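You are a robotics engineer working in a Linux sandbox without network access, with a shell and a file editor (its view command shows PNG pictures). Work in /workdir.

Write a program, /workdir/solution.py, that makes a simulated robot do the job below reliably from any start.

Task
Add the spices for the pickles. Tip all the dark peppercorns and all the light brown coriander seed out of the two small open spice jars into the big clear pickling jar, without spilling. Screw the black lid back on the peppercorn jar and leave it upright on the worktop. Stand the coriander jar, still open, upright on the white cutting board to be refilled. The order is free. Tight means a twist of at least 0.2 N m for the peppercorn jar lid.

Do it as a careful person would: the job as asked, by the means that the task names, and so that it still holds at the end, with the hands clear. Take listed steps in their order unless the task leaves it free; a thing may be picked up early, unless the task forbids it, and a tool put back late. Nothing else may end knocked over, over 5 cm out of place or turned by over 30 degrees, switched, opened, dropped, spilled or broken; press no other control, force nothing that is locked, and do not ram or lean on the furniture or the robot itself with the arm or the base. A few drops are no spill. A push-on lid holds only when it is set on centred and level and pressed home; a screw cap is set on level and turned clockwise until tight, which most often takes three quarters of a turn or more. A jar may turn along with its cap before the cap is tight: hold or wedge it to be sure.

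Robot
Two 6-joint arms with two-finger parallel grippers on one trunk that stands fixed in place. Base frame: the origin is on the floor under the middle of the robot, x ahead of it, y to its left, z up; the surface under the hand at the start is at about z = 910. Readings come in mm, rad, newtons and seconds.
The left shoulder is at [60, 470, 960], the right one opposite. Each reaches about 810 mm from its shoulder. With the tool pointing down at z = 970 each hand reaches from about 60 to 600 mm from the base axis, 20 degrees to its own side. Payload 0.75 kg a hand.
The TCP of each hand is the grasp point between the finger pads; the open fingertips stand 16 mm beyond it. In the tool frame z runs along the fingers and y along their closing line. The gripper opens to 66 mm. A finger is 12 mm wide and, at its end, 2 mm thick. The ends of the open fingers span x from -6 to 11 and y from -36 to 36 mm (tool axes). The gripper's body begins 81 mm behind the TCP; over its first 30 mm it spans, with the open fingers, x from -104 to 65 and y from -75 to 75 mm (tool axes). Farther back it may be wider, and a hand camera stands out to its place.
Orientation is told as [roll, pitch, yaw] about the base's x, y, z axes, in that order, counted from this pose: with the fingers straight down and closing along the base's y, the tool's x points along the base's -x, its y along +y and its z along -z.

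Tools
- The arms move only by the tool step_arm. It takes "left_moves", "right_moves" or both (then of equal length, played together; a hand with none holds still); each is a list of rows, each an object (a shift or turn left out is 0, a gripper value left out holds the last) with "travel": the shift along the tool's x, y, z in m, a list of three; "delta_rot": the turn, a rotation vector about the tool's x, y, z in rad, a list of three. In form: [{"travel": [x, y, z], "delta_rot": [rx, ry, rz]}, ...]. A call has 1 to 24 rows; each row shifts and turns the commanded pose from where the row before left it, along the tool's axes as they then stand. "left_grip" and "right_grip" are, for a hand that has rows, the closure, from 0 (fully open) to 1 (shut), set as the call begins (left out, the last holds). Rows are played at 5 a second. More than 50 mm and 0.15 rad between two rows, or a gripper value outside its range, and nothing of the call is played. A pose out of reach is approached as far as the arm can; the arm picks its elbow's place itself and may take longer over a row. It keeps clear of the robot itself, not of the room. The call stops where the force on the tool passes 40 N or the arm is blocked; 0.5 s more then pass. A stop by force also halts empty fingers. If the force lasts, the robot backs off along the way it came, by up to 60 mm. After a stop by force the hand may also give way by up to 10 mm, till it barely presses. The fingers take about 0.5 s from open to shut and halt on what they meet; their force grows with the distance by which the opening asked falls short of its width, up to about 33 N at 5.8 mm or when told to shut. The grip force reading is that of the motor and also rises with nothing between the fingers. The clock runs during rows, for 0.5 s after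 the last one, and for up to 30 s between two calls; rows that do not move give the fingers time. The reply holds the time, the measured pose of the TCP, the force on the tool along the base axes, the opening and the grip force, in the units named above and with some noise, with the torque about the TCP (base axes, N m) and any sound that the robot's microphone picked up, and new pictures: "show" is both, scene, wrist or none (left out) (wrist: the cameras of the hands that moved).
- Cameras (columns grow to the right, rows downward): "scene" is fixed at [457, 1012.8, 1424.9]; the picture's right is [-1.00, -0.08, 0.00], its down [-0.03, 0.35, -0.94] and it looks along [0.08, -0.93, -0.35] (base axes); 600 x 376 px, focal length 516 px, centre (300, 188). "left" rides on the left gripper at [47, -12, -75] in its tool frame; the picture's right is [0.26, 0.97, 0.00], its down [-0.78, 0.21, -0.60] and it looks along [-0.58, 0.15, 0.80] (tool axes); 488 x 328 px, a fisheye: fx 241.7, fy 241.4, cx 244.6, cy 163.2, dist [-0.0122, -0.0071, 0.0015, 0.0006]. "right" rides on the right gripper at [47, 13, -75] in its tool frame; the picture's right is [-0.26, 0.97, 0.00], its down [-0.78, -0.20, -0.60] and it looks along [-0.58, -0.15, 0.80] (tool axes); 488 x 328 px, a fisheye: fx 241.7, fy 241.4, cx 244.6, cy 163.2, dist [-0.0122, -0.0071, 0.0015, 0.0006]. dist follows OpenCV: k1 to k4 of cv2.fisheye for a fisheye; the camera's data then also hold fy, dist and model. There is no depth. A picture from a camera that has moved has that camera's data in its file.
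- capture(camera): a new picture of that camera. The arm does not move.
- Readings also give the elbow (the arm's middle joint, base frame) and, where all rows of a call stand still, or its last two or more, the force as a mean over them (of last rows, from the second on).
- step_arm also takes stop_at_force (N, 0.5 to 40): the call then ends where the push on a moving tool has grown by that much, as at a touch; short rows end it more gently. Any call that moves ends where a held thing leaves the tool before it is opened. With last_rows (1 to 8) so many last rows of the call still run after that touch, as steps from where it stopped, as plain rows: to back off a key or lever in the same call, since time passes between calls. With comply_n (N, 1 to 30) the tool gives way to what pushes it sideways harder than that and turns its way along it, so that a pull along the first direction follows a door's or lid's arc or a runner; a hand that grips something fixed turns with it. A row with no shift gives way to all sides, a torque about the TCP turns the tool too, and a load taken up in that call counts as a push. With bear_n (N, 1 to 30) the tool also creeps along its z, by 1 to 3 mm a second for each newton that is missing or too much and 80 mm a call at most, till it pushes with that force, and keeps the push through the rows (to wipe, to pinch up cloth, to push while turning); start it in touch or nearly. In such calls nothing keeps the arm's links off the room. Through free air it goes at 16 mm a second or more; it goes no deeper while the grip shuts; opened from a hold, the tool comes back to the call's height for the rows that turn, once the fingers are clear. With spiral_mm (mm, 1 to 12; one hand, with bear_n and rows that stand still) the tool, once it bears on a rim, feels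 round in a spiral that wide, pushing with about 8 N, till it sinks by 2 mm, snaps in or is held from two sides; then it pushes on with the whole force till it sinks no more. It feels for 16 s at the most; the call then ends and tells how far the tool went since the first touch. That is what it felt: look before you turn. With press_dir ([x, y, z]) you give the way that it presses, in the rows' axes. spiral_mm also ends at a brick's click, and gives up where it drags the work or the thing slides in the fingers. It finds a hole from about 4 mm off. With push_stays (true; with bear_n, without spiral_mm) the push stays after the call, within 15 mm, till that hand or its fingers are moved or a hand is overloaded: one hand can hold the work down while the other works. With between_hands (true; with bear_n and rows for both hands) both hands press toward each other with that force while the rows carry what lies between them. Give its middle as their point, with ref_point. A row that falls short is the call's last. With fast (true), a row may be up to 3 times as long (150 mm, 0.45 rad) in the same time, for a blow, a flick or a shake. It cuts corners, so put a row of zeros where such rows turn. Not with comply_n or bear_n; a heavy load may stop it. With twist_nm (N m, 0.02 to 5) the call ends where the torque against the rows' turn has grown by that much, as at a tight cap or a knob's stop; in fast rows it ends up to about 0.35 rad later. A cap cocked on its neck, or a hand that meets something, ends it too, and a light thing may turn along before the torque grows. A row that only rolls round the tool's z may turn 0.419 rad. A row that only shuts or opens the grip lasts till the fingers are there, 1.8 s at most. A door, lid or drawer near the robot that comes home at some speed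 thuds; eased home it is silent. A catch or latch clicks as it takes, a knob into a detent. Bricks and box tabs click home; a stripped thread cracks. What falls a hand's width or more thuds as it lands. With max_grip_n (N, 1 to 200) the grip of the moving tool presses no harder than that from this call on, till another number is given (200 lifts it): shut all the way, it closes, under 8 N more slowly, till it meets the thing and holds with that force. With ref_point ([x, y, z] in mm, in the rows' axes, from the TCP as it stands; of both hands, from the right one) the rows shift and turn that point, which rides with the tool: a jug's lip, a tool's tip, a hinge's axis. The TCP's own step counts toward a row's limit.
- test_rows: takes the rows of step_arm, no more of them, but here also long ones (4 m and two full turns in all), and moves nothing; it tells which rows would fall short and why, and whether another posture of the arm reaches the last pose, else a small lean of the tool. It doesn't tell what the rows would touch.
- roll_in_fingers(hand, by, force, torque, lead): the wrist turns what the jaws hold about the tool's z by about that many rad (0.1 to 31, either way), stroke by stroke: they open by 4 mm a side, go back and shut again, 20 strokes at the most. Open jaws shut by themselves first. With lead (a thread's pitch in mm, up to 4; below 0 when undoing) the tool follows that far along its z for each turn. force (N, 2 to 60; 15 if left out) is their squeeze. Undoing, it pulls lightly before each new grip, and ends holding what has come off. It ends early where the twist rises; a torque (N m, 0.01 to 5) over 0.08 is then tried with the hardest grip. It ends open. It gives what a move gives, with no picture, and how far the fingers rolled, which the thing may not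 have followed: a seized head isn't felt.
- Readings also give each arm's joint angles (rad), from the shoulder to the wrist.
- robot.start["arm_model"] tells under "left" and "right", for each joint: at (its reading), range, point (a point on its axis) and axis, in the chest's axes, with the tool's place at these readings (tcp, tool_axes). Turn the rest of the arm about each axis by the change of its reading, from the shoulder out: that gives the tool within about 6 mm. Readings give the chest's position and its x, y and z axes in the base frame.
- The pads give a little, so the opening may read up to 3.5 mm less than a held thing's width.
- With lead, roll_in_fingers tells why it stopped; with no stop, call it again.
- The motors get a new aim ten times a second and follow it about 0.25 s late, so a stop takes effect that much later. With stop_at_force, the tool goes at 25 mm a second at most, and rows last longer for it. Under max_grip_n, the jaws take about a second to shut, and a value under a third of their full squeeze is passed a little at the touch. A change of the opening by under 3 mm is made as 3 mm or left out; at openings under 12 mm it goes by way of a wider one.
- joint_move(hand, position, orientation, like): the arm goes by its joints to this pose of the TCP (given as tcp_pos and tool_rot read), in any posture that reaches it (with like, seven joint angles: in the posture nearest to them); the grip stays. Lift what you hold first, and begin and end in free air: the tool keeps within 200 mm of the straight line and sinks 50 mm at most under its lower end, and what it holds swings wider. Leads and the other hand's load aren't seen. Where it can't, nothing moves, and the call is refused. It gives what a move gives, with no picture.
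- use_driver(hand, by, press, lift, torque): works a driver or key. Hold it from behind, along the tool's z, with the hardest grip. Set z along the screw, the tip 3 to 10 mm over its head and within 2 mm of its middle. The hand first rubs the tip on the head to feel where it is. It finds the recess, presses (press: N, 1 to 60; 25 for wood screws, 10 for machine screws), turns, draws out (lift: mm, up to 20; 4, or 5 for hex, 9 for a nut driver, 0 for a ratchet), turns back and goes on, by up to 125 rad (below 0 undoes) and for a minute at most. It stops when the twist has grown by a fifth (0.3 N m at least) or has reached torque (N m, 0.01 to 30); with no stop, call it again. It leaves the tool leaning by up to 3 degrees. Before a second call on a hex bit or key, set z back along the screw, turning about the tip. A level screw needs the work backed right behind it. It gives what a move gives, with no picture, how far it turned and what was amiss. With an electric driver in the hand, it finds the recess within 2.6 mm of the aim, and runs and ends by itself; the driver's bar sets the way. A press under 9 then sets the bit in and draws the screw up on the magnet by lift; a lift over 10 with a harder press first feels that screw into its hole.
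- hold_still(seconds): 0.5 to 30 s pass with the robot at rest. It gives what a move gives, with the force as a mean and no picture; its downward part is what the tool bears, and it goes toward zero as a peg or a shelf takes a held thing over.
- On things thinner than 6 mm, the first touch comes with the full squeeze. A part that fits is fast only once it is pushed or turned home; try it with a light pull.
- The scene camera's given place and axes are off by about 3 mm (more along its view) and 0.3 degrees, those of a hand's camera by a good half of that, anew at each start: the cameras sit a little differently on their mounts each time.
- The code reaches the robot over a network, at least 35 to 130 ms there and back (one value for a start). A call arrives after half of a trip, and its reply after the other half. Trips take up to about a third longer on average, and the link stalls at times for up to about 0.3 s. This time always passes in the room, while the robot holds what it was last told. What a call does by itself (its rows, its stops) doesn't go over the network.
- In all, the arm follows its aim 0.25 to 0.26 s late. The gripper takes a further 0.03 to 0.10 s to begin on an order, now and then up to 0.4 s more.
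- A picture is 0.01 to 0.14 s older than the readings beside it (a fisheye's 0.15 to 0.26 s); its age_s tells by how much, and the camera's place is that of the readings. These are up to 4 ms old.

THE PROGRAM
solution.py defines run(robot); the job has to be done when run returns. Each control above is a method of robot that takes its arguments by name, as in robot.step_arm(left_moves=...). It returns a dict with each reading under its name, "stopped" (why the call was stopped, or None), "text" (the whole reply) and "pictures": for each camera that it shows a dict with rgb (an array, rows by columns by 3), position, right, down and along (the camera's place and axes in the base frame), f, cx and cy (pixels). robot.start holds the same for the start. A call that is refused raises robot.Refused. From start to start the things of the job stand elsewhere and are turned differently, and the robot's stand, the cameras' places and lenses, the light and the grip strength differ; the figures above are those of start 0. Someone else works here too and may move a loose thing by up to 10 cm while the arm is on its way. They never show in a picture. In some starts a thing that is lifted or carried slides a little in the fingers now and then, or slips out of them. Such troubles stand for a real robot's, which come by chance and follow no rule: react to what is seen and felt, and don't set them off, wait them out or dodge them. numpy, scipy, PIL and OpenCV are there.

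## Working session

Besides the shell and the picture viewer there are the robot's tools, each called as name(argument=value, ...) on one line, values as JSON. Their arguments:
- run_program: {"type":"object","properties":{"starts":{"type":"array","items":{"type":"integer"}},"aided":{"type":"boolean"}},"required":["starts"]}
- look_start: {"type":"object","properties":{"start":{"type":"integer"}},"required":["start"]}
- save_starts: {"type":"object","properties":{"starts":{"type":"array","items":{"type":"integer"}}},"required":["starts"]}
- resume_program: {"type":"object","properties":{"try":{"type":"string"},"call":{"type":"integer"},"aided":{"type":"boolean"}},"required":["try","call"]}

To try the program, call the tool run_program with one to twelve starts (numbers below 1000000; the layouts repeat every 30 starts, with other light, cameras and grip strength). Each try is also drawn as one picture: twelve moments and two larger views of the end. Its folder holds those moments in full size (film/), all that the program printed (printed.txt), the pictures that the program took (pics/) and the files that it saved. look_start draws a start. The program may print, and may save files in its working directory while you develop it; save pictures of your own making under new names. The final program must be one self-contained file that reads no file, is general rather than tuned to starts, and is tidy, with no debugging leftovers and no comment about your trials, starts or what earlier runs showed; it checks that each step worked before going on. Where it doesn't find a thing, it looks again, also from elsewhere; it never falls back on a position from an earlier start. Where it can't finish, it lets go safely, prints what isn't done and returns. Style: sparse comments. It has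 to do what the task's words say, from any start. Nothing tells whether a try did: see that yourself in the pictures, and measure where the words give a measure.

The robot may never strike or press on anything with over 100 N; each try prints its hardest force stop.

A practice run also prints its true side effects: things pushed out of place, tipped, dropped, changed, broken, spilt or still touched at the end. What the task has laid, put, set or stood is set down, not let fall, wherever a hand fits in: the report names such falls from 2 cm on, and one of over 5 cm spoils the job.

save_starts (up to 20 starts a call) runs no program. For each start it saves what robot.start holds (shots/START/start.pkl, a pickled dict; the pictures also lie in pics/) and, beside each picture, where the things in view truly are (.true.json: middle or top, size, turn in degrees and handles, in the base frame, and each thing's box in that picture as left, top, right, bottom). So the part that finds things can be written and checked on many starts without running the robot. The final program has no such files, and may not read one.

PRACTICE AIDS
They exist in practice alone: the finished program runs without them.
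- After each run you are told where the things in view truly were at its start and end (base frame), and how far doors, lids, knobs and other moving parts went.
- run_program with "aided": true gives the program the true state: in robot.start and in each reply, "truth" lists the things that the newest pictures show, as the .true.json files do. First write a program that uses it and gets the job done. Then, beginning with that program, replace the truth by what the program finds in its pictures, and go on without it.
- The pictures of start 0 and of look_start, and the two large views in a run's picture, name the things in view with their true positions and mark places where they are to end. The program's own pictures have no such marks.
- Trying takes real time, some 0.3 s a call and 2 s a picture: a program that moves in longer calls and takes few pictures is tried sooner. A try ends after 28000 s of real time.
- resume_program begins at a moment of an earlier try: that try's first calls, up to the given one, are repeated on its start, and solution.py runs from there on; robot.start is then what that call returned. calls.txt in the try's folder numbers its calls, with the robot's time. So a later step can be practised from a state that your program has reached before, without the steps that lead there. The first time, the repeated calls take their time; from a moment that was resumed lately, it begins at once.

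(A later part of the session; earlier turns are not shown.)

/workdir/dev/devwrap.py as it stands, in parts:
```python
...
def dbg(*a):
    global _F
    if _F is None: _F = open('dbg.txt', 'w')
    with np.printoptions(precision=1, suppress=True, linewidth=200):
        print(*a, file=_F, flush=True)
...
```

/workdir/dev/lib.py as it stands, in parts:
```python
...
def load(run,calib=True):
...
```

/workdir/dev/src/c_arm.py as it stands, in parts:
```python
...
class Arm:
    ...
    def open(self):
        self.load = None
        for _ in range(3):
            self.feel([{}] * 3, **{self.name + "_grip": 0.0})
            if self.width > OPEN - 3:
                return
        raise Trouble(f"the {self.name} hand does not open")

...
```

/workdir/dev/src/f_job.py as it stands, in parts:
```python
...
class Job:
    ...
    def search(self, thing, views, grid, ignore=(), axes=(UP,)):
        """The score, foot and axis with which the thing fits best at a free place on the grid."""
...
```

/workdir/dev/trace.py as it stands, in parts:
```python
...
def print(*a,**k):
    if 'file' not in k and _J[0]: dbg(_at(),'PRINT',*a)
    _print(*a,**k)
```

```bash
cd /workdir/dev; sed -n 1,330p src/f_job.py
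```

```text
# ---------------------------------------------------------------- the job

SURVEY = [  # x, y to the arm's side, z, azimuth inward, dip, roll
    (380, 340, 1210, -30, 80, 120), (260, 550, 1320, 0, 60, 100), (440, 250, 1260, 10, 50, 120),
    (360, 110, 1280, 40, 50, 120), (330, 250, 1320, -10, 50, 110), (220, 60, 1250, 60, 60, -110),
    (400, 210, 1250, 100, 50, -120), (350, 240, 1310, 80, 50, -120)]
TIGHT = 0.26  # N m beyond the twist of a freely turning lid
LYING = [heading(azimuth * DEG) for azimuth in range(0, 360, 20)]
PUT_ERROR = 6.0  # how far a thing may come to stand from where it was to be put


def around(foot, reach, cell=2.0):
    return Grid(foot[:2] - reach, foot[:2] + reach, cell)


class Job:
    def __init__(self, robot):
        self.robot = robot
        self.troubles = Trouble, robot.Refused
        self.arms = [Arm(robot, name) for name in ("left", "right")]
        self.big = pickling_jar()
        self.lid = small_lid("black lid", BLACK)
        self.coriander = spice_jar("coriander jar", GREEN)
        self.pepper = spice_jar("peppercorn jar", (-0.1, -0.2, 0.05))
        self.capped = capped_jar()  # takes the place of the lid and the peppercorn jar once they are joined
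        self.things = [self.big, self.lid, small_lid("green lid", 0.6 * GREEN), self.coriander, self.pepper]
        for thing in self.things:
            thing.lost = True
        self.things.append(self.capped)
        self.coriander.full = self.pepper.full = True
        self.plan = Planner(self.arms, self.things)
        self.surveys = 0

    # ---- seeing

    def survey(self):
        """Look the worktop over, each time from other places, and find what is lost."""
        views = []
        shift = 30 * heading(2.4 * self.surveys) * (self.surveys > 0)
        self.surveys += 1
        for arm in self.arms:
            self.park(arm)
        for arm in self.arms:
            views.append(arm.look())
            for x, y, z, azimuth, dip, roll in SURVEY:
                R = tool_frame(-arm.side * azimuth * DEG, dip * DEG, arm.side * roll * DEG)
                arm.play(arm.rows(sweep(arm.goal, arm.solve(pose(R, shift + [x, arm.side * y, z])))))
                views.append(arm.look())
            arm.play(arm.rows(sweep(arm.goal, arm.chain.home)))
        if self.plan.room is None:
            self.plan.room = Room(views, calibrate(self.arms, views))
        jars = self.coriander, self.pepper
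        may_be_swapped = all(jar.foot is None for jar in jars)
        for thing in self.things:
            if thing.lost:
                self.locate(thing, views, Grid((200, -680), (760, 560), 4.0), 0.55)
        if may_be_swapped and not any(jar.lost for jar in jars):
            feet = [jar.foot for jar in jars]
            look = self.coriander.standing
            green = look.score(views, feet) - look.score(views, feet, tinted=False)
            self.pepper.foot, self.coriander.foot = (feet[k] for k in np.argsort(green))

    def search(self, thing, views, grid, ignore=(), axes=(UP,)):
        """The score, foot and axis with which the thing fits best at a free place on the grid."""
        room = self.plan.room
        places = room.support(grid.points().reshape(-1, 3))
        free = read_map(room.to_edge, places) > 0
        if len(axes) > 1:
            free &= read_map(room.to_clutter, places) > 15
        for other in self.things:
            if other is not thing and other not in ignore and self.rests(other):
                free &= np.linalg.norm((places - other.middle())[:, :2], axis=1) > 0.75 * (thing.radius + other.radius)
        places = places[free] if free.any() else places

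        def best(places, axes):
            fits = []
            for axis, part in itertools.product(axes, np.array_split(places, 1 + len(places) // 8000)):
                look = thing.look(axis)
                offset = (axis[2] < 0.5) * (thing.radius * UP - look.middle * axis)
                scores = look.score(views, part + offset, axis)
                fits.append((scores.max(), part[np.argmax(scores)], axis, offset))
            return max(fits, key=lambda fit: fit[0])

        _, place, axis, _ = best(places, axes)
        support = place[2]
        for shifts, turn in (1.5 * lattice(2, 2, 1), 6 * DEG), (0.4 * lattice(3, 3, 2), 2 * DEG):
            turns = lattice(2 * (len(axes) > 1))[:, 0] * turn
            score, place, axis, offset = best(place + shifts, [about_z(a) @ axis for a in turns])
        return score, np.r_[place[:2], support] + offset, axis

    def rests(self, thing):
        return thing.foot is not None and not (thing.lost or thing.unsure or self.carrier(thing))

    def join(self, foot):
        self.capped.foot = foot
        for thing in self.pepper, self.lid:
            thing.foot, thing.unsure, thing.lost = None, False, False

    def locate(self, thing, views, grid, share):
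        """Search the grid for the thing, down to a share of its sure score.

        A jar may have fallen over; the lid may be on its jar or have come off it.
        """
        pepper, capped, lid = self.pepper, self.capped, self.lid
        if thing is lid and not pepper.full and self.rests(pepper) and not pepper.lies():
            near = around(pepper.foot, 12)
            score, foot, _ = self.search(capped, views, near, [pepper])
            if score > max(share * capped.sure, self.search(pepper, views, near)[0]):
                self.join(foot)
                return True
        either = thing is capped or thing is pepper and not pepper.full and (lid.unsure or lid.lost)
        forms = [pepper, capped] if either else [thing]
        score, foot, axis, form = max(((*self.search(form, views, grid, forms), form) for form in forms),
                                      key=lambda fit: fit[0])
        if score < thing.sure and thing.fallen and thing.foot is not None:
            lying = self.search(thing, views, grid, axes=LYING)
            if lying[0] > max(score + 0.03, 1.45 * share * thing.sure):
                score, foot, axis, form = *lying, thing
        if score < share * form.sure:
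            return False
        if form is capped:
            self.join(foot)
        elif thing is capped:
            capped.foot, capped.unsure, capped.lost = None, False, False
            lid.foot, lid.unsure = foot, True
        form.foot, form.axis, form.unsure, form.lost = foot, axis, False, False
        return True

    def sight(self, thing, view):
        """Whether the view shows the thing standing about at its last place; a small thing's place is updated."""
        if thing is self.big:
            here, anywhere = (self.search(thing, [view], around(thing.foot, reach))[0] for reach in (6, 110))
            return here > max(0.1, anywhere - 0.04)
        score, foot, _ = self.search(thing, [view], around(thing.foot, 12))
        if score > thing.sure:
            thing.foot = foot
        return score > thing.sure

    def inspect(self, arm, thing, keep_free=()):
        """Look at the thing from above; unless it plainly stands in its place, look around it from several sides."""
        views, eyes, lay = [], [], thing.lies()
        for T in self.plan.viewpoints(arm, thing, np.vstack([self.plan.other(arm).bulk(), *keep_free])):
            if len(views) < 3 and all(np.linalg.norm(T[:3, 3] - eye) > 90 for eye in eyes):
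                eyes.append(T[:3, 3])
                self.travel(arm, T)
                views.append(arm.look())
                if not (thing.unsure or lay) and self.sight(thing, views[-1]):
                    return
        if not views:
            thing.lost = True
            raise Trouble(f"the {arm.name} hand cannot get a view of the {thing.name}")
        if not self.locate(thing, views, around(thing.middle(), 140, 2.5), 1.1 - 0.13 * len(views)):
            thing.lost = True
            raise Trouble(f"the {thing.name} is not seen where it was")
        if thing.foot is None:
            raise Trouble("the lid is not where it was thought to be")
        if thing.lies() and not lay:
            raise Trouble(f"the {thing.name} has fallen over")

    def look_around(self, arm, thing):
        """Make sure that the thing, and the spice jars that the hand has to pass there, have not been moved."""
        beside = self.plan.other(arm).bulk()
        near = [jar for jar in (self.pepper, self.coriander) if jar is not thing and self.rests(jar)
                and np.linalg.norm(jar.foot - thing.foot) < 250 and self.plan.viewpoints(arm, jar, beside)]
        for each in thing, *near:
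            planned = each.middle()
            self.inspect(arm, each)
            if np.linalg.norm(each.middle() - planned) > 25:
                raise Trouble(f"the {each.name} has been moved")

    def glance(self, arm, thing, least=0.15):
        """The thing's foot as a close view shows it; None if it is not about at its place."""
        view = arm.look()
        ahead = unit((thing.middle() - view.T[:3, 3]) * [1, 1, 0])
        shifts = lattice(5, 10, 3) @ [2 * ahead, np.cross(UP, ahead), 0.8 * UP]
        scores = thing.look(thing.axis).score([view], thing.foot + shifts, thing.axis)
        best = np.argmax(scores - 0.004 * np.linalg.norm(shifts, axis=1))
        if scores[best] < least or np.linalg.norm(shifts[best]) > 11:
            return None
        shift = shifts[best] * [1, 1, 0]
        if thing is self.lid:
            foot, sharpness = pinpoint(view, thing.foot + shift, LID_OUTLINE, (6, 6, 4))
            return foot if sharpness > 0.4 else None
        return thing.foot + (shift if thing.lies() else shift - ahead * (shift @ ahead))

    def refit(self, arm, view):
        """See how the load lies in the fingers now."""
        thing, T = arm.load, arm.tool(view.angles)
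        if thing is self.lid:
            foot, sharpness = pinpoint(view, (T @ arm.held)[:3, 3], LID_OUTLINE, (7, 1, 7), 0.012)
            if sharpness > 0.2:
                arm.held = pose(arm.held[:3, :3], apply(inv(T), foot) * [1, 0, 1])
            return
        for step, turn, spans in ((2.0, 4 * DEG, (7, 7, 4)), (0.5, 1.5 * DEG, (3, 3, 2))):
            changes = lattice(*spans) * [step, step, turn]
            fits = np.array([pose(about_y(a), [x, 0, z]) @ arm.held for x, z, a in changes])
            scores = thing.standing.score([view], (T @ fits)[:, :3, 3], (T @ fits)[:, :3, 2], tinted=False)
            best = np.argmax(scores - 0.004 * np.linalg.norm(changes * [1, 1, 1 / DEG], axis=1))
            if scores[best] < 0.1:
                return
            arm.held = fits[best]

    # ---- moving things

    def travel(self, arm, T):
        other = self.plan.other(arm)
        path = self.plan.route(arm, arm.solve(T))
        if path is None and not other.load and not other.parked():
            aside = self.plan.route(other, other.chain.home)
            if aside is not None:
                other.play(other.rows(aside))
                path = self.plan.route(arm, arm.solve(T))
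        if path is None:
            raise Trouble(f"the {arm.name} arm has no clear way")
        arm.play(arm.rows(path))

    def park(self, arm):
        if arm.parked():
            return
        if self.plan.room:
            self.travel(arm, arm.tool(arm.chain.home))
        else:
            arm.play(arm.rows(sweep(arm.goal, arm.chain.home)))

    def take(self, arm, thing, grips):
        """Grip the thing where it stands, looking again at each stage of the way there."""
        other = self.plan.other(arm)
        if not other.load:
            self.park(other)
        if arm.load:
            self.release(arm)
        for _ in range(4):
            self.look_around(arm, thing)
            margin, held, T = self.plan.best_grip(arm, thing.foot, grips, [thing], other.bulk(), thing.axis)
            if margin < (2 if other.load else TIGHTEST):
                raise Trouble(f"the {arm.name} hand has no room at the {thing.name}")
            self.travel(arm, backed(T, APPROACH))
            arm.settle(2.5)
            foot = self.glance(arm, thing)
            if foot is None:
                continue
            aim = shifted(T, (foot - thing.foot) * [1, 1, 0])
            arm.move(backed(aim, APPROACH - 15))
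            arm.move(aim, 10)
            arm.settle()
            if not thing.lies():
                foot = self.glance(arm, thing, 0.09)
            if foot is not None:
                closer = shifted(T, (foot - thing.foot) * [1, 1, 0])
                if np.linalg.norm(closer - aim) > 2:
                    arm.move(closer)
                    arm.settle()
                if arm.shut(thing):
                    arm.load, arm.held = thing, pose(held[:3, :3], apply(inv(arm.tool()), foot) * [1, 0, 1])
                    thing.foot, thing.axis = self.resting_place(arm), UP
                    return
                arm.open()
            arm.move(backed(aim, APPROACH), 12)
        thing.lost = True
        raise Trouble(f"the {thing.name} could not be gripped")

    def pick(self, arm, thing, grips):
        self.take(arm, thing, grips)
        arm.move(shifted(arm.tool(arm.goal), LIFT * UP), 12)

    def let_go(self, arm):
        arm.open()
        arm.move(backed(arm.tool(arm.goal), APPROACH), 12)

    def put(self, arm, foot):
        """Set the load down upright at this foot and see that it stands there."""
        thing = arm.load
        margin, T = self.plan.stance(arm, foot, arm.held, [thing], self.plan.other(arm).bulk())
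        if margin < 0:
            raise Trouble(f"the {thing.name} cannot be set down there")
        place = T @ arm.held
        try:
            self.travel(arm, shifted(T, LIFT * UP))
            self.refit(arm, arm.look())
            T = place @ inv(arm.held)
            arm.move(shifted(T, 10 * UP), 12)
            arm.settle()
            arm.move(shifted(T, -4 * UP), 4)
        except Trouble:
            if arm.holds():
                self.plan.blocked.append(foot)
            raise
        thing.foot = foot
        self.let_go(arm)
        if self.glance(arm, thing) is None:
            self.inspect(arm, thing)

    def carrier(self, thing):
        return next((arm for arm in self.arms if arm.load is thing), None)

    def put_where(self, arm, spots, *ratings):
        beside = self.plan.other(arm).bulk()
        foot, margin = choose(spots, lambda foot: self.plan.stance(arm, foot, arm.held, [arm.load], beside)[0],
                              *ratings)
        if margin < ENOUGH / 2:
            raise Trouble(f"there is no good place for the {arm.load.name}")
        self.put(arm, foot)

    def bring(self, thing, grips, rating, near, first):
        """Unless the thing's place has a fair rating, move it to such a place, close to `near`."""
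        arm = self.carrier(thing)
        if not arm:
            if rating(thing.foot) >= ENOUGH:
                return
            arm = max((first, self.plan.other(first)),
                      key=lambda arm: min(ENOUGH, self.plan.best_grip(arm, thing.foot, grips, [thing])[0]))
            self.pick(arm, thing, grips)
        self.put_where(arm, self.plan.spots(thing, near), rating)

    def fetch(self, arm, jar):
        """Get the jar into this hand; the other hand passes it over the worktop if it is out of reach."""
        if arm.load is not jar:
            self.bring(jar, MOVING_GRIPS, lambda foot: self.plan.best_grip(arm, foot, POURING_GRIPS, [jar])[0],
                       at((300, 0), 0), self.plan.other(arm))
            self.pick(arm, jar, POURING_GRIPS)

    def stand_up(self, jar):
        arm = max(self.arms,
                  key=lambda arm: self.plan.best_grip(arm, jar.foot, RAISING_GRIPS, [jar], axis=jar.axis)[0])
        self.pick(arm, jar, RAISING_GRIPS)
        self.put_where(arm, self.plan.spots(jar, jar.foot))

    # ---- the steps
```

```bash
cd /workdir/dev; sed -n 330,640p src/f_job.py; cat trace.py; cat lib.py; cat ed.py
```

```text
    # ---- the steps

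    def empty(self, jar):
        arm = max(self.arms, key=lambda arm: 100 * min(ENOUGH, self.plan.pouring(arm, POURING_GRIPS[1], self.big)[0])
                  - 0.1 * arm.distance(jar.foot))
        self.fetch(arm, jar)
        self.pour(arm, self.plan.other(arm))

    def pour(self, arm, watcher):
        """Tip the load out while the other hand's camera watches the pickling jar."""
        def poses(first, last, step):
            angles = np.linspace(first, last, 1 + math.ceil(abs(last - first) / step))
            return [tipped(arm.held, mouth, azimuth, way * angle) for angle in angles]

        def roll(first, last, step):
            arm.follow(poses(first, last, step)[1:])

        for _ in range(4):
            mouth = self.big.foot
            margin, azimuth, way = self.plan.pouring(arm, arm.held, self.big)
            if margin < 0:
                raise Trouble(f"the {arm.name} hand cannot reach the pickling jar")
            swept = [arm.bulk(arm.solve(T)) for T in poses(0, FULL_ROLL, 35)]
            if not self.plan.viewpoints(watcher, self.big, np.vstack([arm.bulk(), *swept])):
                self.travel(arm, backed(tipped(arm.held, mouth, azimuth, 0), 100))
            self.inspect(watcher, self.big, swept)
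            if np.linalg.norm(self.big.foot - mouth) > 10:
                continue
            self.travel(arm, tipped(arm.held, mouth, azimuth, 0))
            roll(0, LOOK_ROLL, 7)
            arm.settle(3)
            self.refit(arm, arm.look())
            if self.sight(self.big, watcher.look()):
                break
            roll(LOOK_ROLL, 0, 7)
            self.big.unsure = True
        else:
            raise Trouble("the pickling jar's mouth is not seen under the lip")
        try:
            roll(LOOK_ROLL, 72, 4)
            arm.settle(3)
            roll(72, 120, 2.5)
            roll(120, FULL_ROLL, 2.5)
            for _ in range(2):
                roll(FULL_ROLL, FULL_ROLL - 16, 8)
                roll(FULL_ROLL - 16, FULL_ROLL, 8)
            arm.play([{}] * 4)
        except Trouble:
            if arm.holds():
                misses = [np.linalg.norm(difference(T, arm.tool())[3:]) for T in poses(0, FULL_ROLL, 1)]
                roll(np.argmin(misses), 0, 7)
            raise
        self.refit(arm, arm.look())
        turned_over = (arm.tool() @ arm.held)[2, 2] < math.cos(135 * DEG)
        views = []
        for first, last in (FULL_ROLL, LOOK_ROLL), (LOOK_ROLL, 0):
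            roll(first, last, 8)
            views.append(arm.look())
        if not turned_over or seeds_seen(arm, views) > 0.2:
            raise Trouble(f"the {arm.load.name} is not empty yet")
        arm.load.full = False
        self.park(watcher)

    def stand_on_board(self):
        jar, spots = self.coriander, self.plan.board_spots()
        arm = min(self.arms, key=lambda arm: arm.distance(spots[0]))
        self.fetch(arm, jar)
        self.put_where(arm, spots)
        if read_map(self.plan.room.on_board, jar.foot[None])[0] < 35:
            raise Trouble("the coriander jar does not stand well within the board")

    def arrange(self, turner):
        """Stand the peppercorn jar where both hands can work on it, and the lid where it can be gripped level."""
        jar, lid, plan = self.pepper, self.lid, self.plan
        holder, both = plan.other(turner), [jar, lid]

        def capping(foot):
            return plan.capping(turner, foot, both, PUT_ERROR)

        def leaves_lid(foot):
            return plan.best_grip(turner, lid.foot, LID_GRIPS, both, stack(jar, pose(np.eye(3), foot)))[0]

        front = at((280, 100 * turner.side), 0)
        site, margin = choose(plan.spots(jar, front), capping, leaves_lid)
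        if margin < 1.5 * ENOUGH:
            site, margin = choose(plan.spots(jar, front, [lid]), capping)
            if margin < ENOUGH:
                raise Trouble("there is no place where both hands can work on the peppercorn jar")
            self.bring(jar, MOVING_GRIPS, leaves_lid, site + [0, 150 * turner.side, 0], turner)
        elif self.carrier(jar):
            self.bring(jar, MOVING_GRIPS, lambda foot: min(capping(foot), leaves_lid(foot)), site, turner)
        if plan.capping(turner, jar.foot, both) >= ENOUGH:
            site = jar.foot
        hold = holder.solve(plan.stance(holder, site, HOLDING_GRIP, both)[1])
        beside = np.vstack([holder.balls(hold), stack(jar, pose(np.eye(3), site))])
        self.bring(lid, LID_GRIPS, lambda foot: plan.stance(turner, foot, TURNING_GRIP, [lid], beside)[0],
                   lid.foot, turner)
        if plan.capping(turner, jar.foot, [jar]) < ENOUGH:
            self.bring(jar, MOVING_GRIPS, lambda foot: plan.capping(turner, foot, [jar], PUT_ERROR), site, turner)

    def cap(self):
        """One hand holds the jar on the worktop; the other sets the lid on, unless it lies there, and turns it."""
        plan = self.plan
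        if self.capped.foot is None:
            jar = self.pepper
            turner = min(self.arms, key=lambda arm: arm.distance(self.lid.foot))
            self.arrange(turner)
        else:
            jar = self.capped
            turner = max(self.arms, key=lambda arm: plan.capping(arm, jar.foot, [jar]))
            self.bring(jar, MOVING_GRIPS, lambda foot: plan.capping(turner, foot, [jar]), jar.foot, turner)
        holder = plan.other(turner)
        self.take(holder, jar, [HOLDING_GRIP])
        holder.move(shifted(holder.tool(holder.goal), -2 * UP))
        headings = plan.stroke(turner, jar.foot, [jar, self.lid], holder.balls(holder.goal, holder.width), -2)
        if len(headings) < 5:
            raise Trouble("the hand has no room to turn the lid")
        if jar is self.pepper:
            self.pick(turner, self.lid, [TURNING_GRIP])
            self.seat(turner, holder, headings[0])
        self.screw(turner, holder, headings)
        self.park(turner)
        self.let_go(holder)
        self.inspect(holder, self.capped)

    def seat(self, turner, holder, azimuth):
        """Set the lid level on the neck: by sight, and by feel if it comes to rest on the rim."""
        jar = self.pepper

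        def over(height, aside=1.5):  # seen from one side, the lid seems that much farther off than it is
            return pose(about_z(azimuth), jar.foot + height * UP + aside * heading(azimuth)) @ inv(turner.held)

        def lid_place():
            holder.note(turner.reply)
            return (turner.tool() @ turner.held)[:3, 3] - jar.foot - (self.resting_place(holder) - stood)

        self.travel(turner, over(140, 22))
        turner.settle(2)
        view = turner.look()
        self.refit(turner, view)
        holder.note(turner.reply)
        stood = self.resting_place(holder)
        jar.foot, sharpness = pinpoint(view, stood, NECK_RING, (12, 12, 0))
        if sharpness < 0.2:
            raise Trouble("the jar's neck is not seen under the lid")
        turner.move(over(125))
        turner.move(over(104), 8)
        turner.settle(0.7)
        turner.move(over(SEATED - 1), 2)
        sunk = max(SEATED + 4, lid_place()[2] - 5)
        for width, doubtful in (3, SEATED + 2), (5, sunk):
            if lid_place()[2] > doubtful:
                turner.feel([{}] * 4, bear_n=6, spiral_mm=width)
                turner.forget_aim()
        if lid_place()[2] > sunk or np.linalg.norm(lid_place()[:2]) > 8 or not turner.holds():
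            before = lid_place()[2]
            turner.move(shifted(turner.tool(), LIFT * UP), 8)
            if lid_place()[2] > before + 0.4 * LIFT:  # else the thread has caught it after all
                raise Trouble("the lid does not go onto the neck")
        self.join(jar.foot)
        turner.load, holder.load = None, self.capped

    def screw(self, turner, holder, headings):
        """Turn the lid stroke by stroke until it has resisted twice running, with the hand at different headings."""
        jar, twists, resisted = self.capped, [], None

        def on_lid(azimuth, height):
            return pose(about_z(azimuth), jar.foot + height * UP) @ inv(turner.held)

        def regrip(azimuth):
            turner.held = TURNING_GRIP
            self.swing(turner, on_lid(azimuth, SEATED + 20))
            lid, sharpness = pinpoint(turner.look(), jar.foot + (SEATED - 1.5) * UP, LID_TOP, (14, 14, 0))
            if sharpness < 0.33:
                raise Trouble("the lid is not seen on the jar")
            jar.foot = np.r_[lid[:2], jar.foot[2]]
            turner.move(on_lid(azimuth, SEATED + 12))
            turner.move(on_lid(azimuth, SEATED - 1), 6)
            turner.settle(1.2)
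            if not turner.shut(self.lid):
                raise Trouble("the lid could not be gripped on the jar")

        def stroke(azimuth, last):
            """Turn in steps that shrink as the twist grows; the heading at which the lid is tight, or None."""
            step, tight = 0.04, 0
            while azimuth - step > last:
                azimuth -= step
                turner.feel(turner.rows([turner.solve(on_lid(azimuth, SEATED - 4))]))
                holder.note(turner.reply)
                if turner.reply["stopped"] or not (turner.holds() and holder.holds()):
                    raise Trouble(turner.reply["stopped"] or "a hand has lost its grip while the lid was turned")
                twists.append(turner.reply[turner.name + "_ft_torque"][2])
                twist = twists[-1] - np.clip(np.median(twists), 0.05, 0.15)
                tight += twist > TIGHT
                if tight == 3:
                    break
                step = 0.04 if twist > TIGHT / 2 else 0.14
            return azimuth if tight > 1 else None

        for count in range(14):
            first = headings[len(headings) // 2 if resisted is not None and headings[0] - resisted < 0.5 else 0]
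            last = headings[-1] if count else max(headings[-1], first - 90 * DEG)  # a grip across squares the lid
            if turner.width > OPEN - 3:
                regrip(first)
            before, resisted = resisted, stroke(first, last)
            jar.foot = np.r_[(turner.tool() @ turner.held)[:2, 3], jar.foot[2]]
            turner.open()
            turner.move(shifted(turner.tool(), 24 * UP), 8)
            if before is not None and resisted is not None:
                return
        raise Trouble("the lid does not become tight")

    def swing(self, arm, T):
        """Go to the pose by the joints if the hand is about there already, else by a planned way."""
        if np.linalg.norm(T[:3, 3] - arm.tool()[:3, 3]) < 20:
            arm.play(arm.rows(sweep(arm.goal, arm.solve(T))))
        else:
            self.travel(arm, T)

    # ---- when something goes wrong

    def resting_place(self, arm):
        """Where the load would stand if it went straight down."""
        return self.plan.room.support((arm.tool() @ arm.held)[None, :3, 3])[0]

    def clearance(self, arm):
        """How high the hand carries its load, if it has one."""
        return (arm.tool() @ arm.held)[2, 3] - self.resting_place(arm)[2] if arm.load and arm.holds() else 0.0

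    def release(self, arm):
        """Free the hand; a thing that it still carries is put back where it came from."""
        arm.forget_aim()
        thing = arm.load
        if thing and thing is not self.lid and arm.squeeze > 8 and 28 < arm.width < 40:  # caught by its neck
            arm.held = pose(arm.held[:3, :3], -84 * arm.held[:3, 2])
            arm.gripped = arm.width
        if self.clearance(arm) > 20:
            self.put_where(arm, self.plan.spots(thing, thing.foot))
            return
        if self.clearance(arm) > 2:
            arm.move(shifted(arm.tool(), -self.clearance(arm) * UP), 4)
        if thing:
            thing.foot, thing.unsure, arm.load = self.resting_place(arm), True, None
        if arm.width < OPEN - 3 or self.plan.gaps(arm.bulk()[None])[0] < ENOUGH:
            self.let_go(arm)

    def clear_hands(self):
        if self.plan.room is None:
            return
        for arm in self.arms:
            arm.note(self.robot.hold_still(seconds=0.5))
        for arm in sorted(self.arms, key=lambda arm: (self.clearance(arm) > 20, -arm.tool()[2, 3])):
            for action in self.release, self.park:
                try:
                    action(arm)
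                except self.troubles as trouble:
                    print("Trouble:", trouble)

    def recover(self, things):
        """Find what has been dropped, moved or lost, and stand it up if it lies."""
        for thing in things:
            if thing.unsure and not thing.lost:
                self.inspect(min(self.arms, key=lambda arm: arm.distance(thing.foot)), thing)
        if any(thing.lost for thing in things):
            self.survey()
        for thing in things:
            if thing.lost:
                raise Trouble(f"the {thing.name} is not found")
            if thing.lies():
                self.stand_up(thing)

    def attempt(self, step, needs):
        for count in range(10):
            for thing in needs:
                thing.lost |= count == 5 and thing.foot is not None
            try:
                self.recover(needs)
                step()
                return True
            except self.troubles as trouble:
                print("Trouble:", trouble)
                self.clear_hands()
        return False

    def do(self):
        """Returns the steps that are not done."""
        undone = []
        for steps in (
                [("tip the coriander in", lambda: self.empty(self.coriander), [self.coriander, self.big]),
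                 ("stand the coriander jar on the board", self.stand_on_board, [self.coriander])],
                [("tip the peppercorns in", lambda: self.empty(self.pepper), [self.pepper, self.big]),
                 ("screw the lid on the peppercorn jar", self.cap, [self.capped, self.pepper, self.lid])]):
            while steps and self.attempt(*steps[0][1:]):
                steps.pop(0)
            undone += [name for name, _, _ in steps]
        self.clear_hands()
        return undone


def run(robot):
    undone = Job(robot).do()
    print("Not done: " + "; ".join(undone) + "." if undone else "All done.")


TRUE={'black lid':'peppercorn jar lid','green lid':'coriander jar lid','neck':'peppercorn jar','capped jar':'peppercorn jar'}
_J=[None]
def _truth(name):
    for n,k,r in _J[0].robot.log[::-1]:
        for t in r.get('truth',[]) or []:
            if t['name']==TRUE.get(name,name): return t
def _at(): r=_J[0].robot; return '%d %.0fs'%(len(r.log)-1,r.log[-1][2]['t'])
def _nm(a): return a.name if hasattr(a,'name') else (np.round(a[:3,3]) if getattr(a,'shape',0)==(4,4) else a if isinstance(a,(np.ndarray,float,int)) and np.size(a)<4 else '')
def _wrap(cls,name,post=None,pre=False):
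    f=getattr(cls,name)
    def g(s,*a,**k):
        if cls is Job: _J[0]=s
        if pre: dbg(_at(),'>',name,*[_nm(x) for x in a])
        b=getattr(a[0],'held',None) if a else None
        r=f(s,*a,**k)
        if post: post(s,a,k,r,b)
        return r
    setattr(cls,name,g)
def _search(s,a,k,r,b):
    t=_truth(a[0].name); dbg(_at(),'   search',a[0].name,len(a[1]),a[2].shape[0],'%.2f'%r[0],r[1],'LYING' if r[2][2]<.5 else '','err',(r[1]+a[0].height/2*r[2])[:2]-t['centre'][:2] if t else None,'tilt %s'%t['tilt'] if t and t['tilt'] else '')
def _refit(s,a,k,r,b):
    arm=a[0]; T=arm.tool(a[1].angles)@arm.held; t=_truth(arm.load.name); d=difference(arm.held,b)
    dbg(_at(),'   refit',arm.load.name,'%.2f'%arm.load.standing.score([a[1]],T[:3,3],T[:3,2],tinted=False)[0],'foot',d[:3],'%.1f'%(d[4]/DEG),'err',apply(T,arm.load.height/2*UP)-t['centre'],'tilt %.0f/%s'%(math.acos(min(1,T[2,2]))/DEG,t['tilt']),'w',arm.width)
def _feel(s,a,k,r,b):
    if r or 'twist_nm' in k or 'bear_n' in k or s.reply.get('sound'): dbg(_at(),'   FEEL',s.name,k.get('spiral_mm',''),(s.reply['stopped'] or '')[:90],[l for l in s.reply['text'].split('\n') if l.startswith('heard')],'F',s.reply[s.name+'_wrist_force'],'Mz',s.reply['left_ft_torque'][2],s.reply['right_ft_torque'][2],'tcp',s.tool()[:3,3],'roll %.0f'%(s.angles[5]/DEG))
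def _settle(s,a,k,r,b):
    d=difference(s.tool(),s.tool(s.goal))
    dbg(_at(),'   settled',a[0] if a else 1.5,'%.1f'%np.linalg.norm(d[:3]),'%.1f'%(np.linalg.norm(d[3:])/DEG))
for n in('inspect','take','put','pour','seat','screw','park','cap','empty','survey','stand_on_board','release'): _wrap(Job,n,pre=True)
_wrap(Job,'search',_search); _wrap(Job,'refit',_refit); _wrap(Arm,'feel',_feel); _wrap(Arm,'settle',_settle)
def _glance(s,a,k,r,b):
    t=_truth(a[1].name)
    dbg(_at(),'   glance',a[1].name,*(('REFUSED',) if r is None else (r-a[1].foot,'err',(r+a[1].height/2*a[1].axis)[:2]-t['centre'][:2])))
_wrap(Job,'glance',_glance); _wrap(Job,'stand_up',pre=True)
_pin=pinpoint
def pinpoint(view,foot,marks,spans,pull=0.):
    r=_pin(view,foot,marks,spans,pull); t=_truth('neck' if marks is NECK_RING else 'black lid')
    dbg(_at(),'   pin','ring' if marks is NECK_RING else 'top' if marks is LID_TOP else 'lid','%.2f'%r[1],r[0]-foot,'err',r[0][:2]-t['centre'][:2],'z %.0f t %s'%(t['centre'][2],t['tilt']))
    return r
_seeds=seeds_seen
def seeds_seen(a,v):
    r=_seeds(a,v); dbg(_at(),'   seeds %.2f'%r); return r
_print=print
def print(*a,**k):
    if 'file' not in k and _J[0]: dbg(_at(),'PRINT',*a)
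    _print(*a,**k)
import glob,pickle,time,json,os,sys
for _f in sorted(glob.glob('/workdir/dev/src/[a-y]_*.py')): exec(compile(open(_f).read(),_f,'exec'))
from sheet import sheet
np.set_printoptions(linewidth=200,suppress=True,precision=2)
class Fake:
    Refused=ZeroDivisionError
    def __init__(s,st): s.start=st
def load(run,calib=True):
    L=pickle.load(open(f'/workdir/runs/{run}/log.pkl','rb')); st=L[0][2]
    arms=[Arm(Fake(st),h) for h in('left','right')]
    V=[]
    for k,(n,kw,r) in enumerate(L):
        for a in arms:
            if a.name in r.get('pictures',{}):
                a.note(r); v=View(r['pictures'][a.name],a,a.angles); v.call=k; v.truth=r.get('truth'); v.width=a.width; V.append(v)
    if not run.startswith(('00','010','011','012','013','014','015')): V=V[2:]
    cache=f'/workdir/runs/{run}/cal.pkl'
    if os.path.exists(cache):
        c=pickle.load(open(cache,'rb'))
        for a,(e,w) in zip(arms,c[0]): a.error,a.window=e,w
        for v,T in zip(V,c[1]): v.T=T
        if len(c)>2: L[0][1]['specks']=c[2]
    else:
        L[0][1]['specks']=sp=calibrate(arms,V[:18]); pickle.dump(([(a.error,a.window) for a in arms],[v.T for v in V[:18]],sp),open(cache,'wb'))
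    for v in V[18:]: v.T=v.arm.camera(v.angles)
    return L,arms,V
def circ(c,r,n=60):
    t=np.linspace(0,2*np.pi,n); return np.asarray(c)+r*np.c_[np.cos(t),np.sin(t),0*t]
def crop(v,curves,size=400,gamma=0.6,pad=1.3):
    px=[v.project(c) for c in curves]; A=np.vstack(px); c=(A.max(0)+A.min(0))/2; s=size/(pad*(A.max(0)-A.min(0)).max())
    M=np.array([[s,0,size/2-s*c[0]],[0,s,size/2-s*c[1]]]); im=cv2.warpAffine(v.rgb,M,(size,size),flags=cv2.INTER_CUBIC)
    im=(255*(im/255.)**gamma).astype(np.uint8)[...,::-1].copy()
    for p in px:
        for q in (p*s+M[:,2]): cv2.circle(im,(int(round(q[0])),int(round(q[1]))),1,(0,255,0),-1)
    return im
def truth_of(L,k=None):
    d={}
    for n,kw,r in (L if k is None else L[:k+1]):
        for t in r.get('truth',[]) or []:
            if 'centre' in t: d[t['name']]=t
    return d
STARTS=[3,6,7,9,11,14,17,19,22,23,25,28]

def overlay(v,th,foot,axis=UP,gamma=0.7):
    im=(255*(v.rgb/255.)**gamma).astype(np.uint8)[...,::-1].copy()
    side=unit(np.cross(axis,v.T[:3,3]-foot)); F=np.stack([np.cross(side,axis),side,axis])
    for q in v.project(foot+th.edges[:,:3]@F): cv2.circle(im,(int(round(q[0])),int(round(q[1]))),1,(255,255,0),-1)
    return im
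def view(V,k,name=None): return [v for v in V if v.call==k and name in(None,v.arm.name)][0]
def unpack(d):
    class A: window=d['window']; name=d['name']; camera=staticmethod(lambda a:d['T'])
    v=View(d['pic'],A,None); v.__dict__.update({k:d[k] for k in d if k not in('pic','window','name')}); return v
def sub(f,a,b):
    s=open(f).read(); assert s.count(a)==1,(f,a,s.count(a)); open(f,'w').write(s.replace(a,b))
def between(f,a,b,new):
    s=open(f).read(); i=s.index(a); j=s.index(b,i) if b else len(s); open(f,'w').write(s[:i]+new+s[j:])
A,B,C,D,E_,F=['/workdir/dev/src/'+n for n in('a_geom.py','b_view.py','c_arm.py','d_scene.py','e_plan.py','f_job.py')]
```

```bash
cd /workdir; ls runs | tail -50 | tr '\n' ' '; echo; grep -h "refit.*jar " runs/03[012]*/dbg.txt | awk '{print}' | head -5; python3 - <<'E'
import re,glob
rows=[]
for f in sorted(glob.glob('/workdir/runs/0[23]*/dbg.txt')):
    for l in open(f):
        m=re.search(r'(\d+) \d+s\s+refit (\w+ jar) ([-\d.]+) foot \[(.*?)\] ([-\d.]+) err \[(.*?)\] tilt (\d+)/(\d+)',l)
        if m: rows.append((f.split('/')[3],int(m[1]),m[2],float(m[3]),float(m[5]),m[6],int(m[7]),int(m[8])))
print(len(rows))
for r in rows:
    if r[0]>='028' and (abs(r[4])>5.9 or abs(r[6]-r[7])>7): print(r)
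E
```

```text
028_start147 028_start148 029_start143 029_start150 029_start152 029_start153 029_start157 029_start158 029_start161 029_start163 029_start165 029_start170 029_start173 029_start203 030_start165 030_start175 030_start176 030_start178 030_start180 030_start181 030_start184 030_start185 030_start186 030_start188 030_start190 030_start233 031_start147 031_start153 031_start163 031_start165 031_start176 031_start192 031_start194 031_start196 031_start199 031_start202 031_start207 031_start209 032_start210 032_start211 032_start212 032_start214 032_start216 032_start218 032_start220 032_start224 032_start227 032_start229 032_start237 032_start238 
61 156s    refit coriander jar 0.25 foot [-3.2  0.   4.5] -8.0 err [3.7 0.4 1.4] tilt 60/60 w 44.4
71 174s    refit coriander jar 0.21 foot [0. 0. 0.] 0.0 err [ 3.6 -0.2  0.2] tilt 148/155 w 44.4
79 197s    refit coriander jar 0.19 foot [0. 0. 0.] 0.0 err [ 3.8 -1.1  0.8] tilt 2/7 w 44.4
105 247s    refit peppercorn jar 0.30 foot [2.7 0.  1.4] -4.0 err [-3.7  2.8 -1.1] tilt 61/60 w 45.7
115 266s    refit peppercorn jar 0.29 foot [0. 0. 0.] 0.0 err [-0.4  3.   6. ] tilt 152/155 w 45.7
741
('028_start121', 59, 'coriander jar', 0.21, -9.5, '-0.8 -5.3 -2.3', 61, 60)
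('028_start121', 124, 'peppercorn jar', 0.34, -8.0, '-3.   0.5 -3.3', 8, 5)
('028_start124', 86, 'coriander jar', 0.21, -8.0, ' 3.1 -2.1  1.2', 61, 61)
('028_start124', 99, 'coriander jar', 0.26, 9.5, '-1.9 -6.4  5.2', 157, 158)
('028_start126', 74, 'coriander jar', 0.17, -8.0, '-4.1 -2.1  0.4', 61, 60)
('028_start126', 84, 'coriander jar', 0.21, 0.0, '-5.4 -2.4 -0.2', 147, 155)
('028_start129', 76, 'coriander jar', 0.18, -8.0, ' 1.7  1.2 -0.7', 61, 59)
('028_start132', 58, 'coriander jar', 0.23, -6.5, '4.  2.  0.2', 60, 60)
('028_start139', 108, 'peppercorn jar', 0.21, 12.0, '-12.2   1.8  -1.3', 61, 60)
('028_start139', 121, 'peppercorn jar', 0.23, -3.0, '-9.   2.3  6. ', 163, 155)
('028_start147', 61, 'coriander jar', 0.21, -6.5, ' 3.3  2.2 -0.7', 60, 60)
('028_start147', 132, 'peppercorn jar', 0.21, 9.5, '-2.9  4.7 -0.3', 9, 2)
('028_start148', 117, 'coriander jar', 0.2, -8.0, '0.3 2.2 1.2', 8, 1)
('029_start143', 59, 'coriander jar', 0.25, -6.5, ' 4.8 -8.2 -1.5', 6, 1)
('029_start143', 89, 'coriander jar', 0.22, -16.0, '23.4 -7.6  3.9', 63, 61)
('029_start143', 99, 'coriander jar', 0.2, 1.5, ' 17.  -14.8 -16.1', 135, 143)
('029_start150', 61, 'coriander jar', 0.18, -8.0, '-0.6 -0.3  0.5', 61, 61)
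('029_start150', 75, 'coriander jar', 0.21, 14.5, '-0.5 -3.9  5.6', 162, 156)
('029_start157', 74, 'coriander jar', 0.28, 16.0, ' 1.6  7.3 -5.7', 165, 158)
('029_start158', 80, 'coriander jar', 0.28, 8.0, ' 0.4 -0.8  4.1', 7, 3)
('029_start161', 66, 'coriander jar', 0.25, 6.5, '-2.3 -5.1 -1.6', 158, 156)
('029_start203', 56, 'coriander jar', 0.25, -6.5, ' 4.9 -6.8 -1.3', 6, 0)
('029_start203', 235, 'coriander jar', 0.25, -9.5, ' 0.9 -9.1  1. ', 10, 3)
('030_start165', 61, 'coriander jar', 0.25, -8.0, '3.7 0.4 1.4', 60, 60)
('030_start178', 136, 'coriander jar', 0.16, 8.0, '0.1 2.6 2.4', 8, 4)
('030_start185', 67, 'coriander jar', 0.2, -8.0, ' 0.7  3.8 -0.5', 146, 155)
('030_start185', 75, 'coriander jar', 0.13, 1.5, '4.6 3.9 2.1', 1, 9)
('030_start186', 62, 'coriander jar', 0.21, -9.5, '-4.  -0.2  1.3', 61, 60)
('030_start186', 72, 'coriander jar', 0.19, 0.0, '-4.3 -1.4 -0.5', 146, 155)
('030_start186', 80, 'coriander jar', 0.13, 0.0, '-2.6 -0.4  1.3', 1, 9)
('030_start186', 108, 'peppercorn jar', 0.19, -7.0, '-2.9 -1.  -0.3', 61, 61)
('030_start188', 211, 'peppercorn jar', 0.24, -8.0, '-4.1 -1.3 -1. ', 9, 3)
('030_start190', 151, 'peppercorn jar', 0.21, 9.5, '-3.5  6.1 -0.6', 60, 60)
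('030_start190', 164, 'peppercorn jar', 0.2, 0.0, '-3.3  8.3  3.7', 163, 155)
('030_start233', 56, 'coriander jar', 0.24, -8.0, ' 4.4 -7.3 -0.6', 7, 0)
('030_start233', 138, 'coriander jar', 0.24, 12.0, ' -8.  -16.1  -4.3', 12, 1)
('031_start147', 71, 'coriander jar', 0.19, -4.0, '3.2 3.1 0.7', 146, 156)
('031_start147', 79, 'coriander jar', 0.1, 0.0, ' 4.2  2.7 -0.6', 0, 11)
('031_start147', 111, 'peppercorn jar', 0.25, -8.0, '-0.5  6.  -0.8', 61, 61)
('031_start153', 59, 'coriander jar', 0.31, -7.0, ' 1.5 -3.3 -1.1', 60, 60)
('031_start153', 69, 'coriander jar', 0.27, 7.0, '-2.2 -3.4  5.7', 155, 156)
('031_start165', 58, 'coriander jar', 0.21, -8.0, '2.9 0.9 1.1', 61, 61)
('031_start165', 125, 'peppercorn jar', 0.32, -9.5, '-2.6  1.9 -3.5', 10, 3)
('031_start194', 64, 'coriander jar', 0.2, -8.0, ' 0.  10.1 -0.2', 61, 61)
('031_start194', 74, 'coriander jar', 0.24, 0.0, ' 2.7 11.2  1.9', 148, 156)
('031_start199', 222, 'peppercorn jar', 0.21, -12.0, ' -8.5  -3.7 -15. ', 12, 1)
('031_start202', 59, 'coriander jar', 0.21, -7.0, ' 4.8 -7.7 -0.4', 61, 60)
('031_start207', 72, 'coriander jar', 0.24, 4.0, ' 4.   3.2 -0.2', 155, 147)
('031_start207', 80, 'coriander jar', 0.2, 0.0, '4.1 2.7 0.7', 0, 8)
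('032_start211', 59, 'coriander jar', 0.22, -7.0, ' 0.  -3.2 -1.5', 61, 61)
('032_start212', 110, 'coriander jar', 0.23, -8.0, '2.5 1.2 1.5', 61, 61)
('032_start212', 123, 'coriander jar', 0.24, 12.0, '-0.6 -3.3  4.6', 159, 159)
('032_start212', 130, 'coriander jar', 0.23, 16.0, '-1.9 -1.7  4.9', 16, 2)
('032_start212', 139, 'coriander jar', 0.24, -16.0, '-0.5 -1.3  1.1', 15, 21)
('032_start212', 212, 'coriander jar', 0.19, -8.0, ' 0.  -1.   0.9', 8, 1)
('032_start212', 260, 'peppercorn jar', 0.27, -12.0, '-1.   0.9  0.7', 11, 11)
('032_start224', 63, 'coriander jar', 0.18, -9.5, ' 1.4  9.6 -0.4', 61, 61)
('032_start224', 73, 'coriander jar', 0.25, -4.0, ' 2.6  9.7 -0.2', 142, 155)
('032_start224', 81, 'coriander jar', 0.21, 4.0, ' 3.4  7.6 -0.4', 4, 13)
('032_start229', 128, 'peppercorn jar', 0.17, -8.0, '-3.3 -3.3  0.6', 9, 5)
('032_start229', 153, 'peppercorn jar', 0.21, 12.0, '-12.8   1.2  -1.5', 62, 61)
('032_start229', 165, 'peppercorn jar', 0.22, 4.0, '-8.1  0.8  0.8', 168, 155)
('032_start229', 174, 'peppercorn jar', 0.16, 0.0, '-6.5  0.5 -0.7', 0, 16)
('032_start237', 116, 'coriander jar', 0.22, -9.5, ' 5.1  5.  -0. ', 61, 60)
('032_start237', 128, 'coriander jar', 0.2, 0.0, ' 3.   3.2 -0.8', 146, 155)
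('032_start237', 136, 'coriander jar', 0.13, 1.5, '4.6 3.4 0.9', 1, 9)
('032_start238', 169, 'coriander jar', 0.22, -6.5, '0.3 1.8 0.1', 6, 1)
```

```bash
cd /workdir; cat dev/devwrap.py dev/build.sh; cat dev/t58.py; python3 - <<'E'
import pickle,glob
f=sorted(glob.glob('/workdir/runs/032*'))[0]
L=pickle.load(open(f+'/log.pkl','rb'))
for n,k,r in L[100:140]:
    if r.get('truth'):
        for t in r['truth']: print(t)
        break
E
```

```text
import pickle, traceback
class Recorder:
    def __init__(s, robot):
        s.r = robot; s.Refused = robot.Refused; s.old = []
        if 'REPLAY' in globals() and REPLAY:
            s.old = pickle.load(open(f'/workdir/runs/{REPLAY[0]}/log.pkl', 'rb'))[:REPLAY[1] + 1]
        s.start = s.old[0][2] if s.old else robot.start
        s.log = [('start', {}, dict(s.start))]
    def __getattr__(s, n):
        f = getattr(s.r, n)
        def g(**k):
            if len(s.log) < len(s.old):
                assert s.old[len(s.log)][0] == n and list(s.old[len(s.log)][1]) == list(k), (len(s.log), n, list(k))
                r = s.old[len(s.log)][2]
            else:
                if s.log[-1][2]['t'] > globals().get('LIMIT', 1100): raise RuntimeError('dev time limit')
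                r = f(**k)
            s.log.append((n, k, dict(r))); return r
        return g
_F = None
def dbg(*a):
    global _F
    if _F is None: _F = open('dbg.txt', 'w')
    with np.printoptions(precision=1, suppress=True, linewidth=200):
        print(*a, file=_F, flush=True)
_run = run
def run(robot):
    global _F
    _F = None
    r = Recorder(robot)
    try: _run(r)
    except Exception as e: print('EXC',repr(e)); dbg(' < '.join(f'{f.name}:{f.lineno}' for f in traceback.extract_tb(e.__traceback__)[::-1] if f.name!='g'),repr(e))
    finally: pickle.dump(r.log, open('log.pkl', 'wb'))
#!/bin/bash
cd /workdir/dev
cat src/[a-y]_*.py $1 devwrap.py > ../solution.py && python3 -m py_compile ../solution.py
exec(open('lib.py').read())
run=sys.argv[1]; L,arms,V=load(run); a,b=int(sys.argv[2]),int(sys.argv[3])
for k in range(a,b+1):
    n,kw,r=L[k]
    for x in arms: x.note(r)
    T=truth_of(L,k); tt={t['name']:t for t in r.get('truth',[]) or []}
    print(k,n[:4],{x:(len(v) if 'moves' in x else v) for x,v in kw.items()},*['%s %s w%.0f f%.0f'%(x.name[0],np.round(x.tool()[:3,3],1),x.width,x.squeeze) for x in arms],*['%s %s t%s'%(nm[-3:],tt[nm]['centre'],tt[nm]['tilt']) for nm in('peppercorn jar','peppercorn jar lid') if nm in tt and r.get('pictures')])
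{'name': 'peppercorn jar', 'centre': [492.0, 271.0, 956.0], 'size': [48.0, 48.0, 93.0], 'yaw': 98.0, 'tilt': 0, 'foot_top_z': [910.0, 1003.0]}
{'name': 'pickling jar', 'centre': [494.0, 95.0, 1005.0], 'size': [125.0, 125.0, 190.0], 'yaw': -160.0, 'tilt': 0, 'foot_top_z': [910.0, 1100.0]}
{'name': 'coriander jar', 'centre': [456.0, -149.0, 956.0], 'size': [48.0, 48.0, 93.0], 'yaw': -114.0, 'tilt': 0, 'foot_top_z': [910.0, 1003.0]}
{'name': 'cutting board', 'top': [699.0, -310.0, 920.0], 'size': [340.0, 260.0], 'yaw': -90.0}
{'name': 'pickling cucumber', 'centre': [586.0, -189.0, 935.0], 'size': [84.0, 32.0, 30.0], 'yaw': -112.0, 'tilt': 7, 'foot_top_z': [918.0, 952.0]}
{'name': 'coriander jar lid', 'centre': [355.0, -30.0, 917.0], 'size': [40.0, 40.0, 15.0], 'yaw': -90.0, 'tilt': 0, 'foot_top_z': [910.0, 925.0]}
{'name': 'pickling cucumber', 'centre': [617.0, -205.0, 934.0], 'size': [91.0, 29.0, 28.0], 'yaw': -113.0, 'tilt': 7, 'foot_top_z': [917.0, 950.0]}
{'name': 'pickling cucumber', 'centre': [610.0, -287.0, 934.0], 'size': [80.0, 32.0, 30.0], 'yaw': -132.0, 'tilt': 7, 'foot_top_z': [917.0, 952.0]}
{'name': 'paper towel', 'centre': [663.0, -56.0, 910.0], 'corners': [[779.0, -14.0, 910.0], [561.0, 12.0, 910.0], [547.0, -97.0, 910.0], [765.0, -123.0, 910.0]], 'top_z': 910.0, 'own_corners': [[561.0, 12.0, 910.0], [547.0, -97.0, 910.0], [765.0, -123.0, 910.0], [779.0, -14.0, 910.0]], 'lies_open': 1.0}
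{'name': 'paper towel roll', 'centre': [691.0, -81.0, 945.0], 'size': [279.0, 69.0, 69.0], 'yaw': 177.0, 'tilt': 0, 'foot_top_z': [911.0, 979.0]}
{'name': 'pickling cucumber', 'centre': [709.0, -263.0, 936.0], 'size': [121.0, 33.0, 32.0], 'yaw': 173.0, 'tilt': 7, 'foot_top_z': [917.0, 954.0]}
{'name': 'pickling cucumber', 'centre': [723.0, -225.0, 936.0], 'size': [113.0, 36.0, 33.0], 'yaw': 166.0, 'tilt': 7, 'foot_top_z': [917.0, 955.0]}
{'name': 'cutting board', 'centre': [699.0, -329.0, 915.0], 'size': [400.0, 290.0, 10.0], 'yaw': -89.0, 'tilt': 0, 'foot_top_z': [910.0, 920.0]}
{'name': 'pickling cucumber', 'centre': [711.0, -311.0, 935.0], 'size': [88.0, 31.0, 30.0], 'yaw': -174.0, 'tilt': 7, 'foot_top_z': [917.0, 952.0]}
{'name': 'pickling cucumber', 'centre': [739.0, -174.0, 935.0], 'size': [108.0, 40.0, 32.0], 'yaw': -178.0, 'tilt': 8, 'foot_top_z': [917.0, 954.0]}
{'name': 'peppercorn jar lid', 'centre': [380.0, 170.0, 917.0], 'size': [40.0, 40.0, 15.0], 'yaw': -90.0, 'tilt': 0, 'foot_top_z': [910.0, 925.0]}
```

```bash
cd /workdir; python3 - <<'E'
import re,glob,numpy as np
out=[];out2=[]
for f in sorted(glob.glob('/workdir/runs/0[23]*/dbg.txt')):
    if f.split('/')[3]<'026': continue
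    cum=0; cf=np.zeros(3)
    for l in open(f):
        if '> take' in l and 'jar' in l: cum=0; cf=np.zeros(3)
        m=re.search(r'(\d+) \d+s\s+refit (\w+ jar) ([-\d.]+) foot \[(.*?)\] ([-\d.]+) err \[(.*?)\] tilt (\d+)/(\d+)',l)
        if m:
            before=cum; cum+=float(m[5]); e,t=int(m[7]),int(m[8])
            if t>120: out.append((f.split('/')[3],int(m[1]),t-(e-cum),cum,m[6]))
            elif t<30 and before==0: out2.append((f.split('/')[3],int(m[1]),t,cum,m[6]))
a=np.array([o[2] for o in out]); print(len(a),np.percentile(a,[1,5,25,50,75,95,99]))
for o in out:
    if abs(o[2])>3.4: print(o)
a=np.array([o[2] for o in out2]); print(len(a),np.percentile(a,[1,5,25,50,75,95,99]))
for o in out2:
    if abs(o[2])>5: print(o)
E
```

```text
142 [-6.5   -4.5   -0.875  0.     0.     1.     3.59 ]
('026_start60', 122, -6.0, -8.0, '0.7 2.  0.9')
('026_start62', 146, -4.5, -9.5, '-1.7  2.3  3.9')
('026_start68', 117, -4.0, -1.0, '-4.5  4.7  6.8')
('029_start143', 99, -6.5, -14.5, ' 17.  -14.8 -16.1')
('029_start152', 70, -4.5, -5.5, '-2.3 -1.6  4.1')
('029_start157', 74, 5.0, 12.0, ' 1.6  7.3 -5.7')
('030_start184', 73, -6.5, -2.5, ' 1.8 -3.2 -1.9')
('030_start188', 145, -3.5, -1.5, '-4.1  5.   6.6')
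('030_start233', 177, -4.0, -5.0, ' 6.2 -3.1  0.9')
('031_start147', 124, -5.5, -6.5, '0.8 7.7 4.5')
('031_start207', 72, -8.0, 0.0, ' 4.   3.2 -0.2')
('032_start212', 123, 4.0, 4.0, '-0.6 -3.3  4.6')
('032_start212', 252, -6.0, -4.0, '-0.5  3.   1.6')
('032_start224', 141, -6.5, -5.5, ' 1.5 11.3  2.5')
76 [0.   0.   0.   1.   2.   5.   8.25]
('026_start14', 127, 7, -4.0, '8.5 9.2 2.5')
('029_start163', 129, 9, -4.0, '-3.8  8.2 -3.6')
('031_start207', 80, 8, 0.0, '4.1 2.7 0.7')
```

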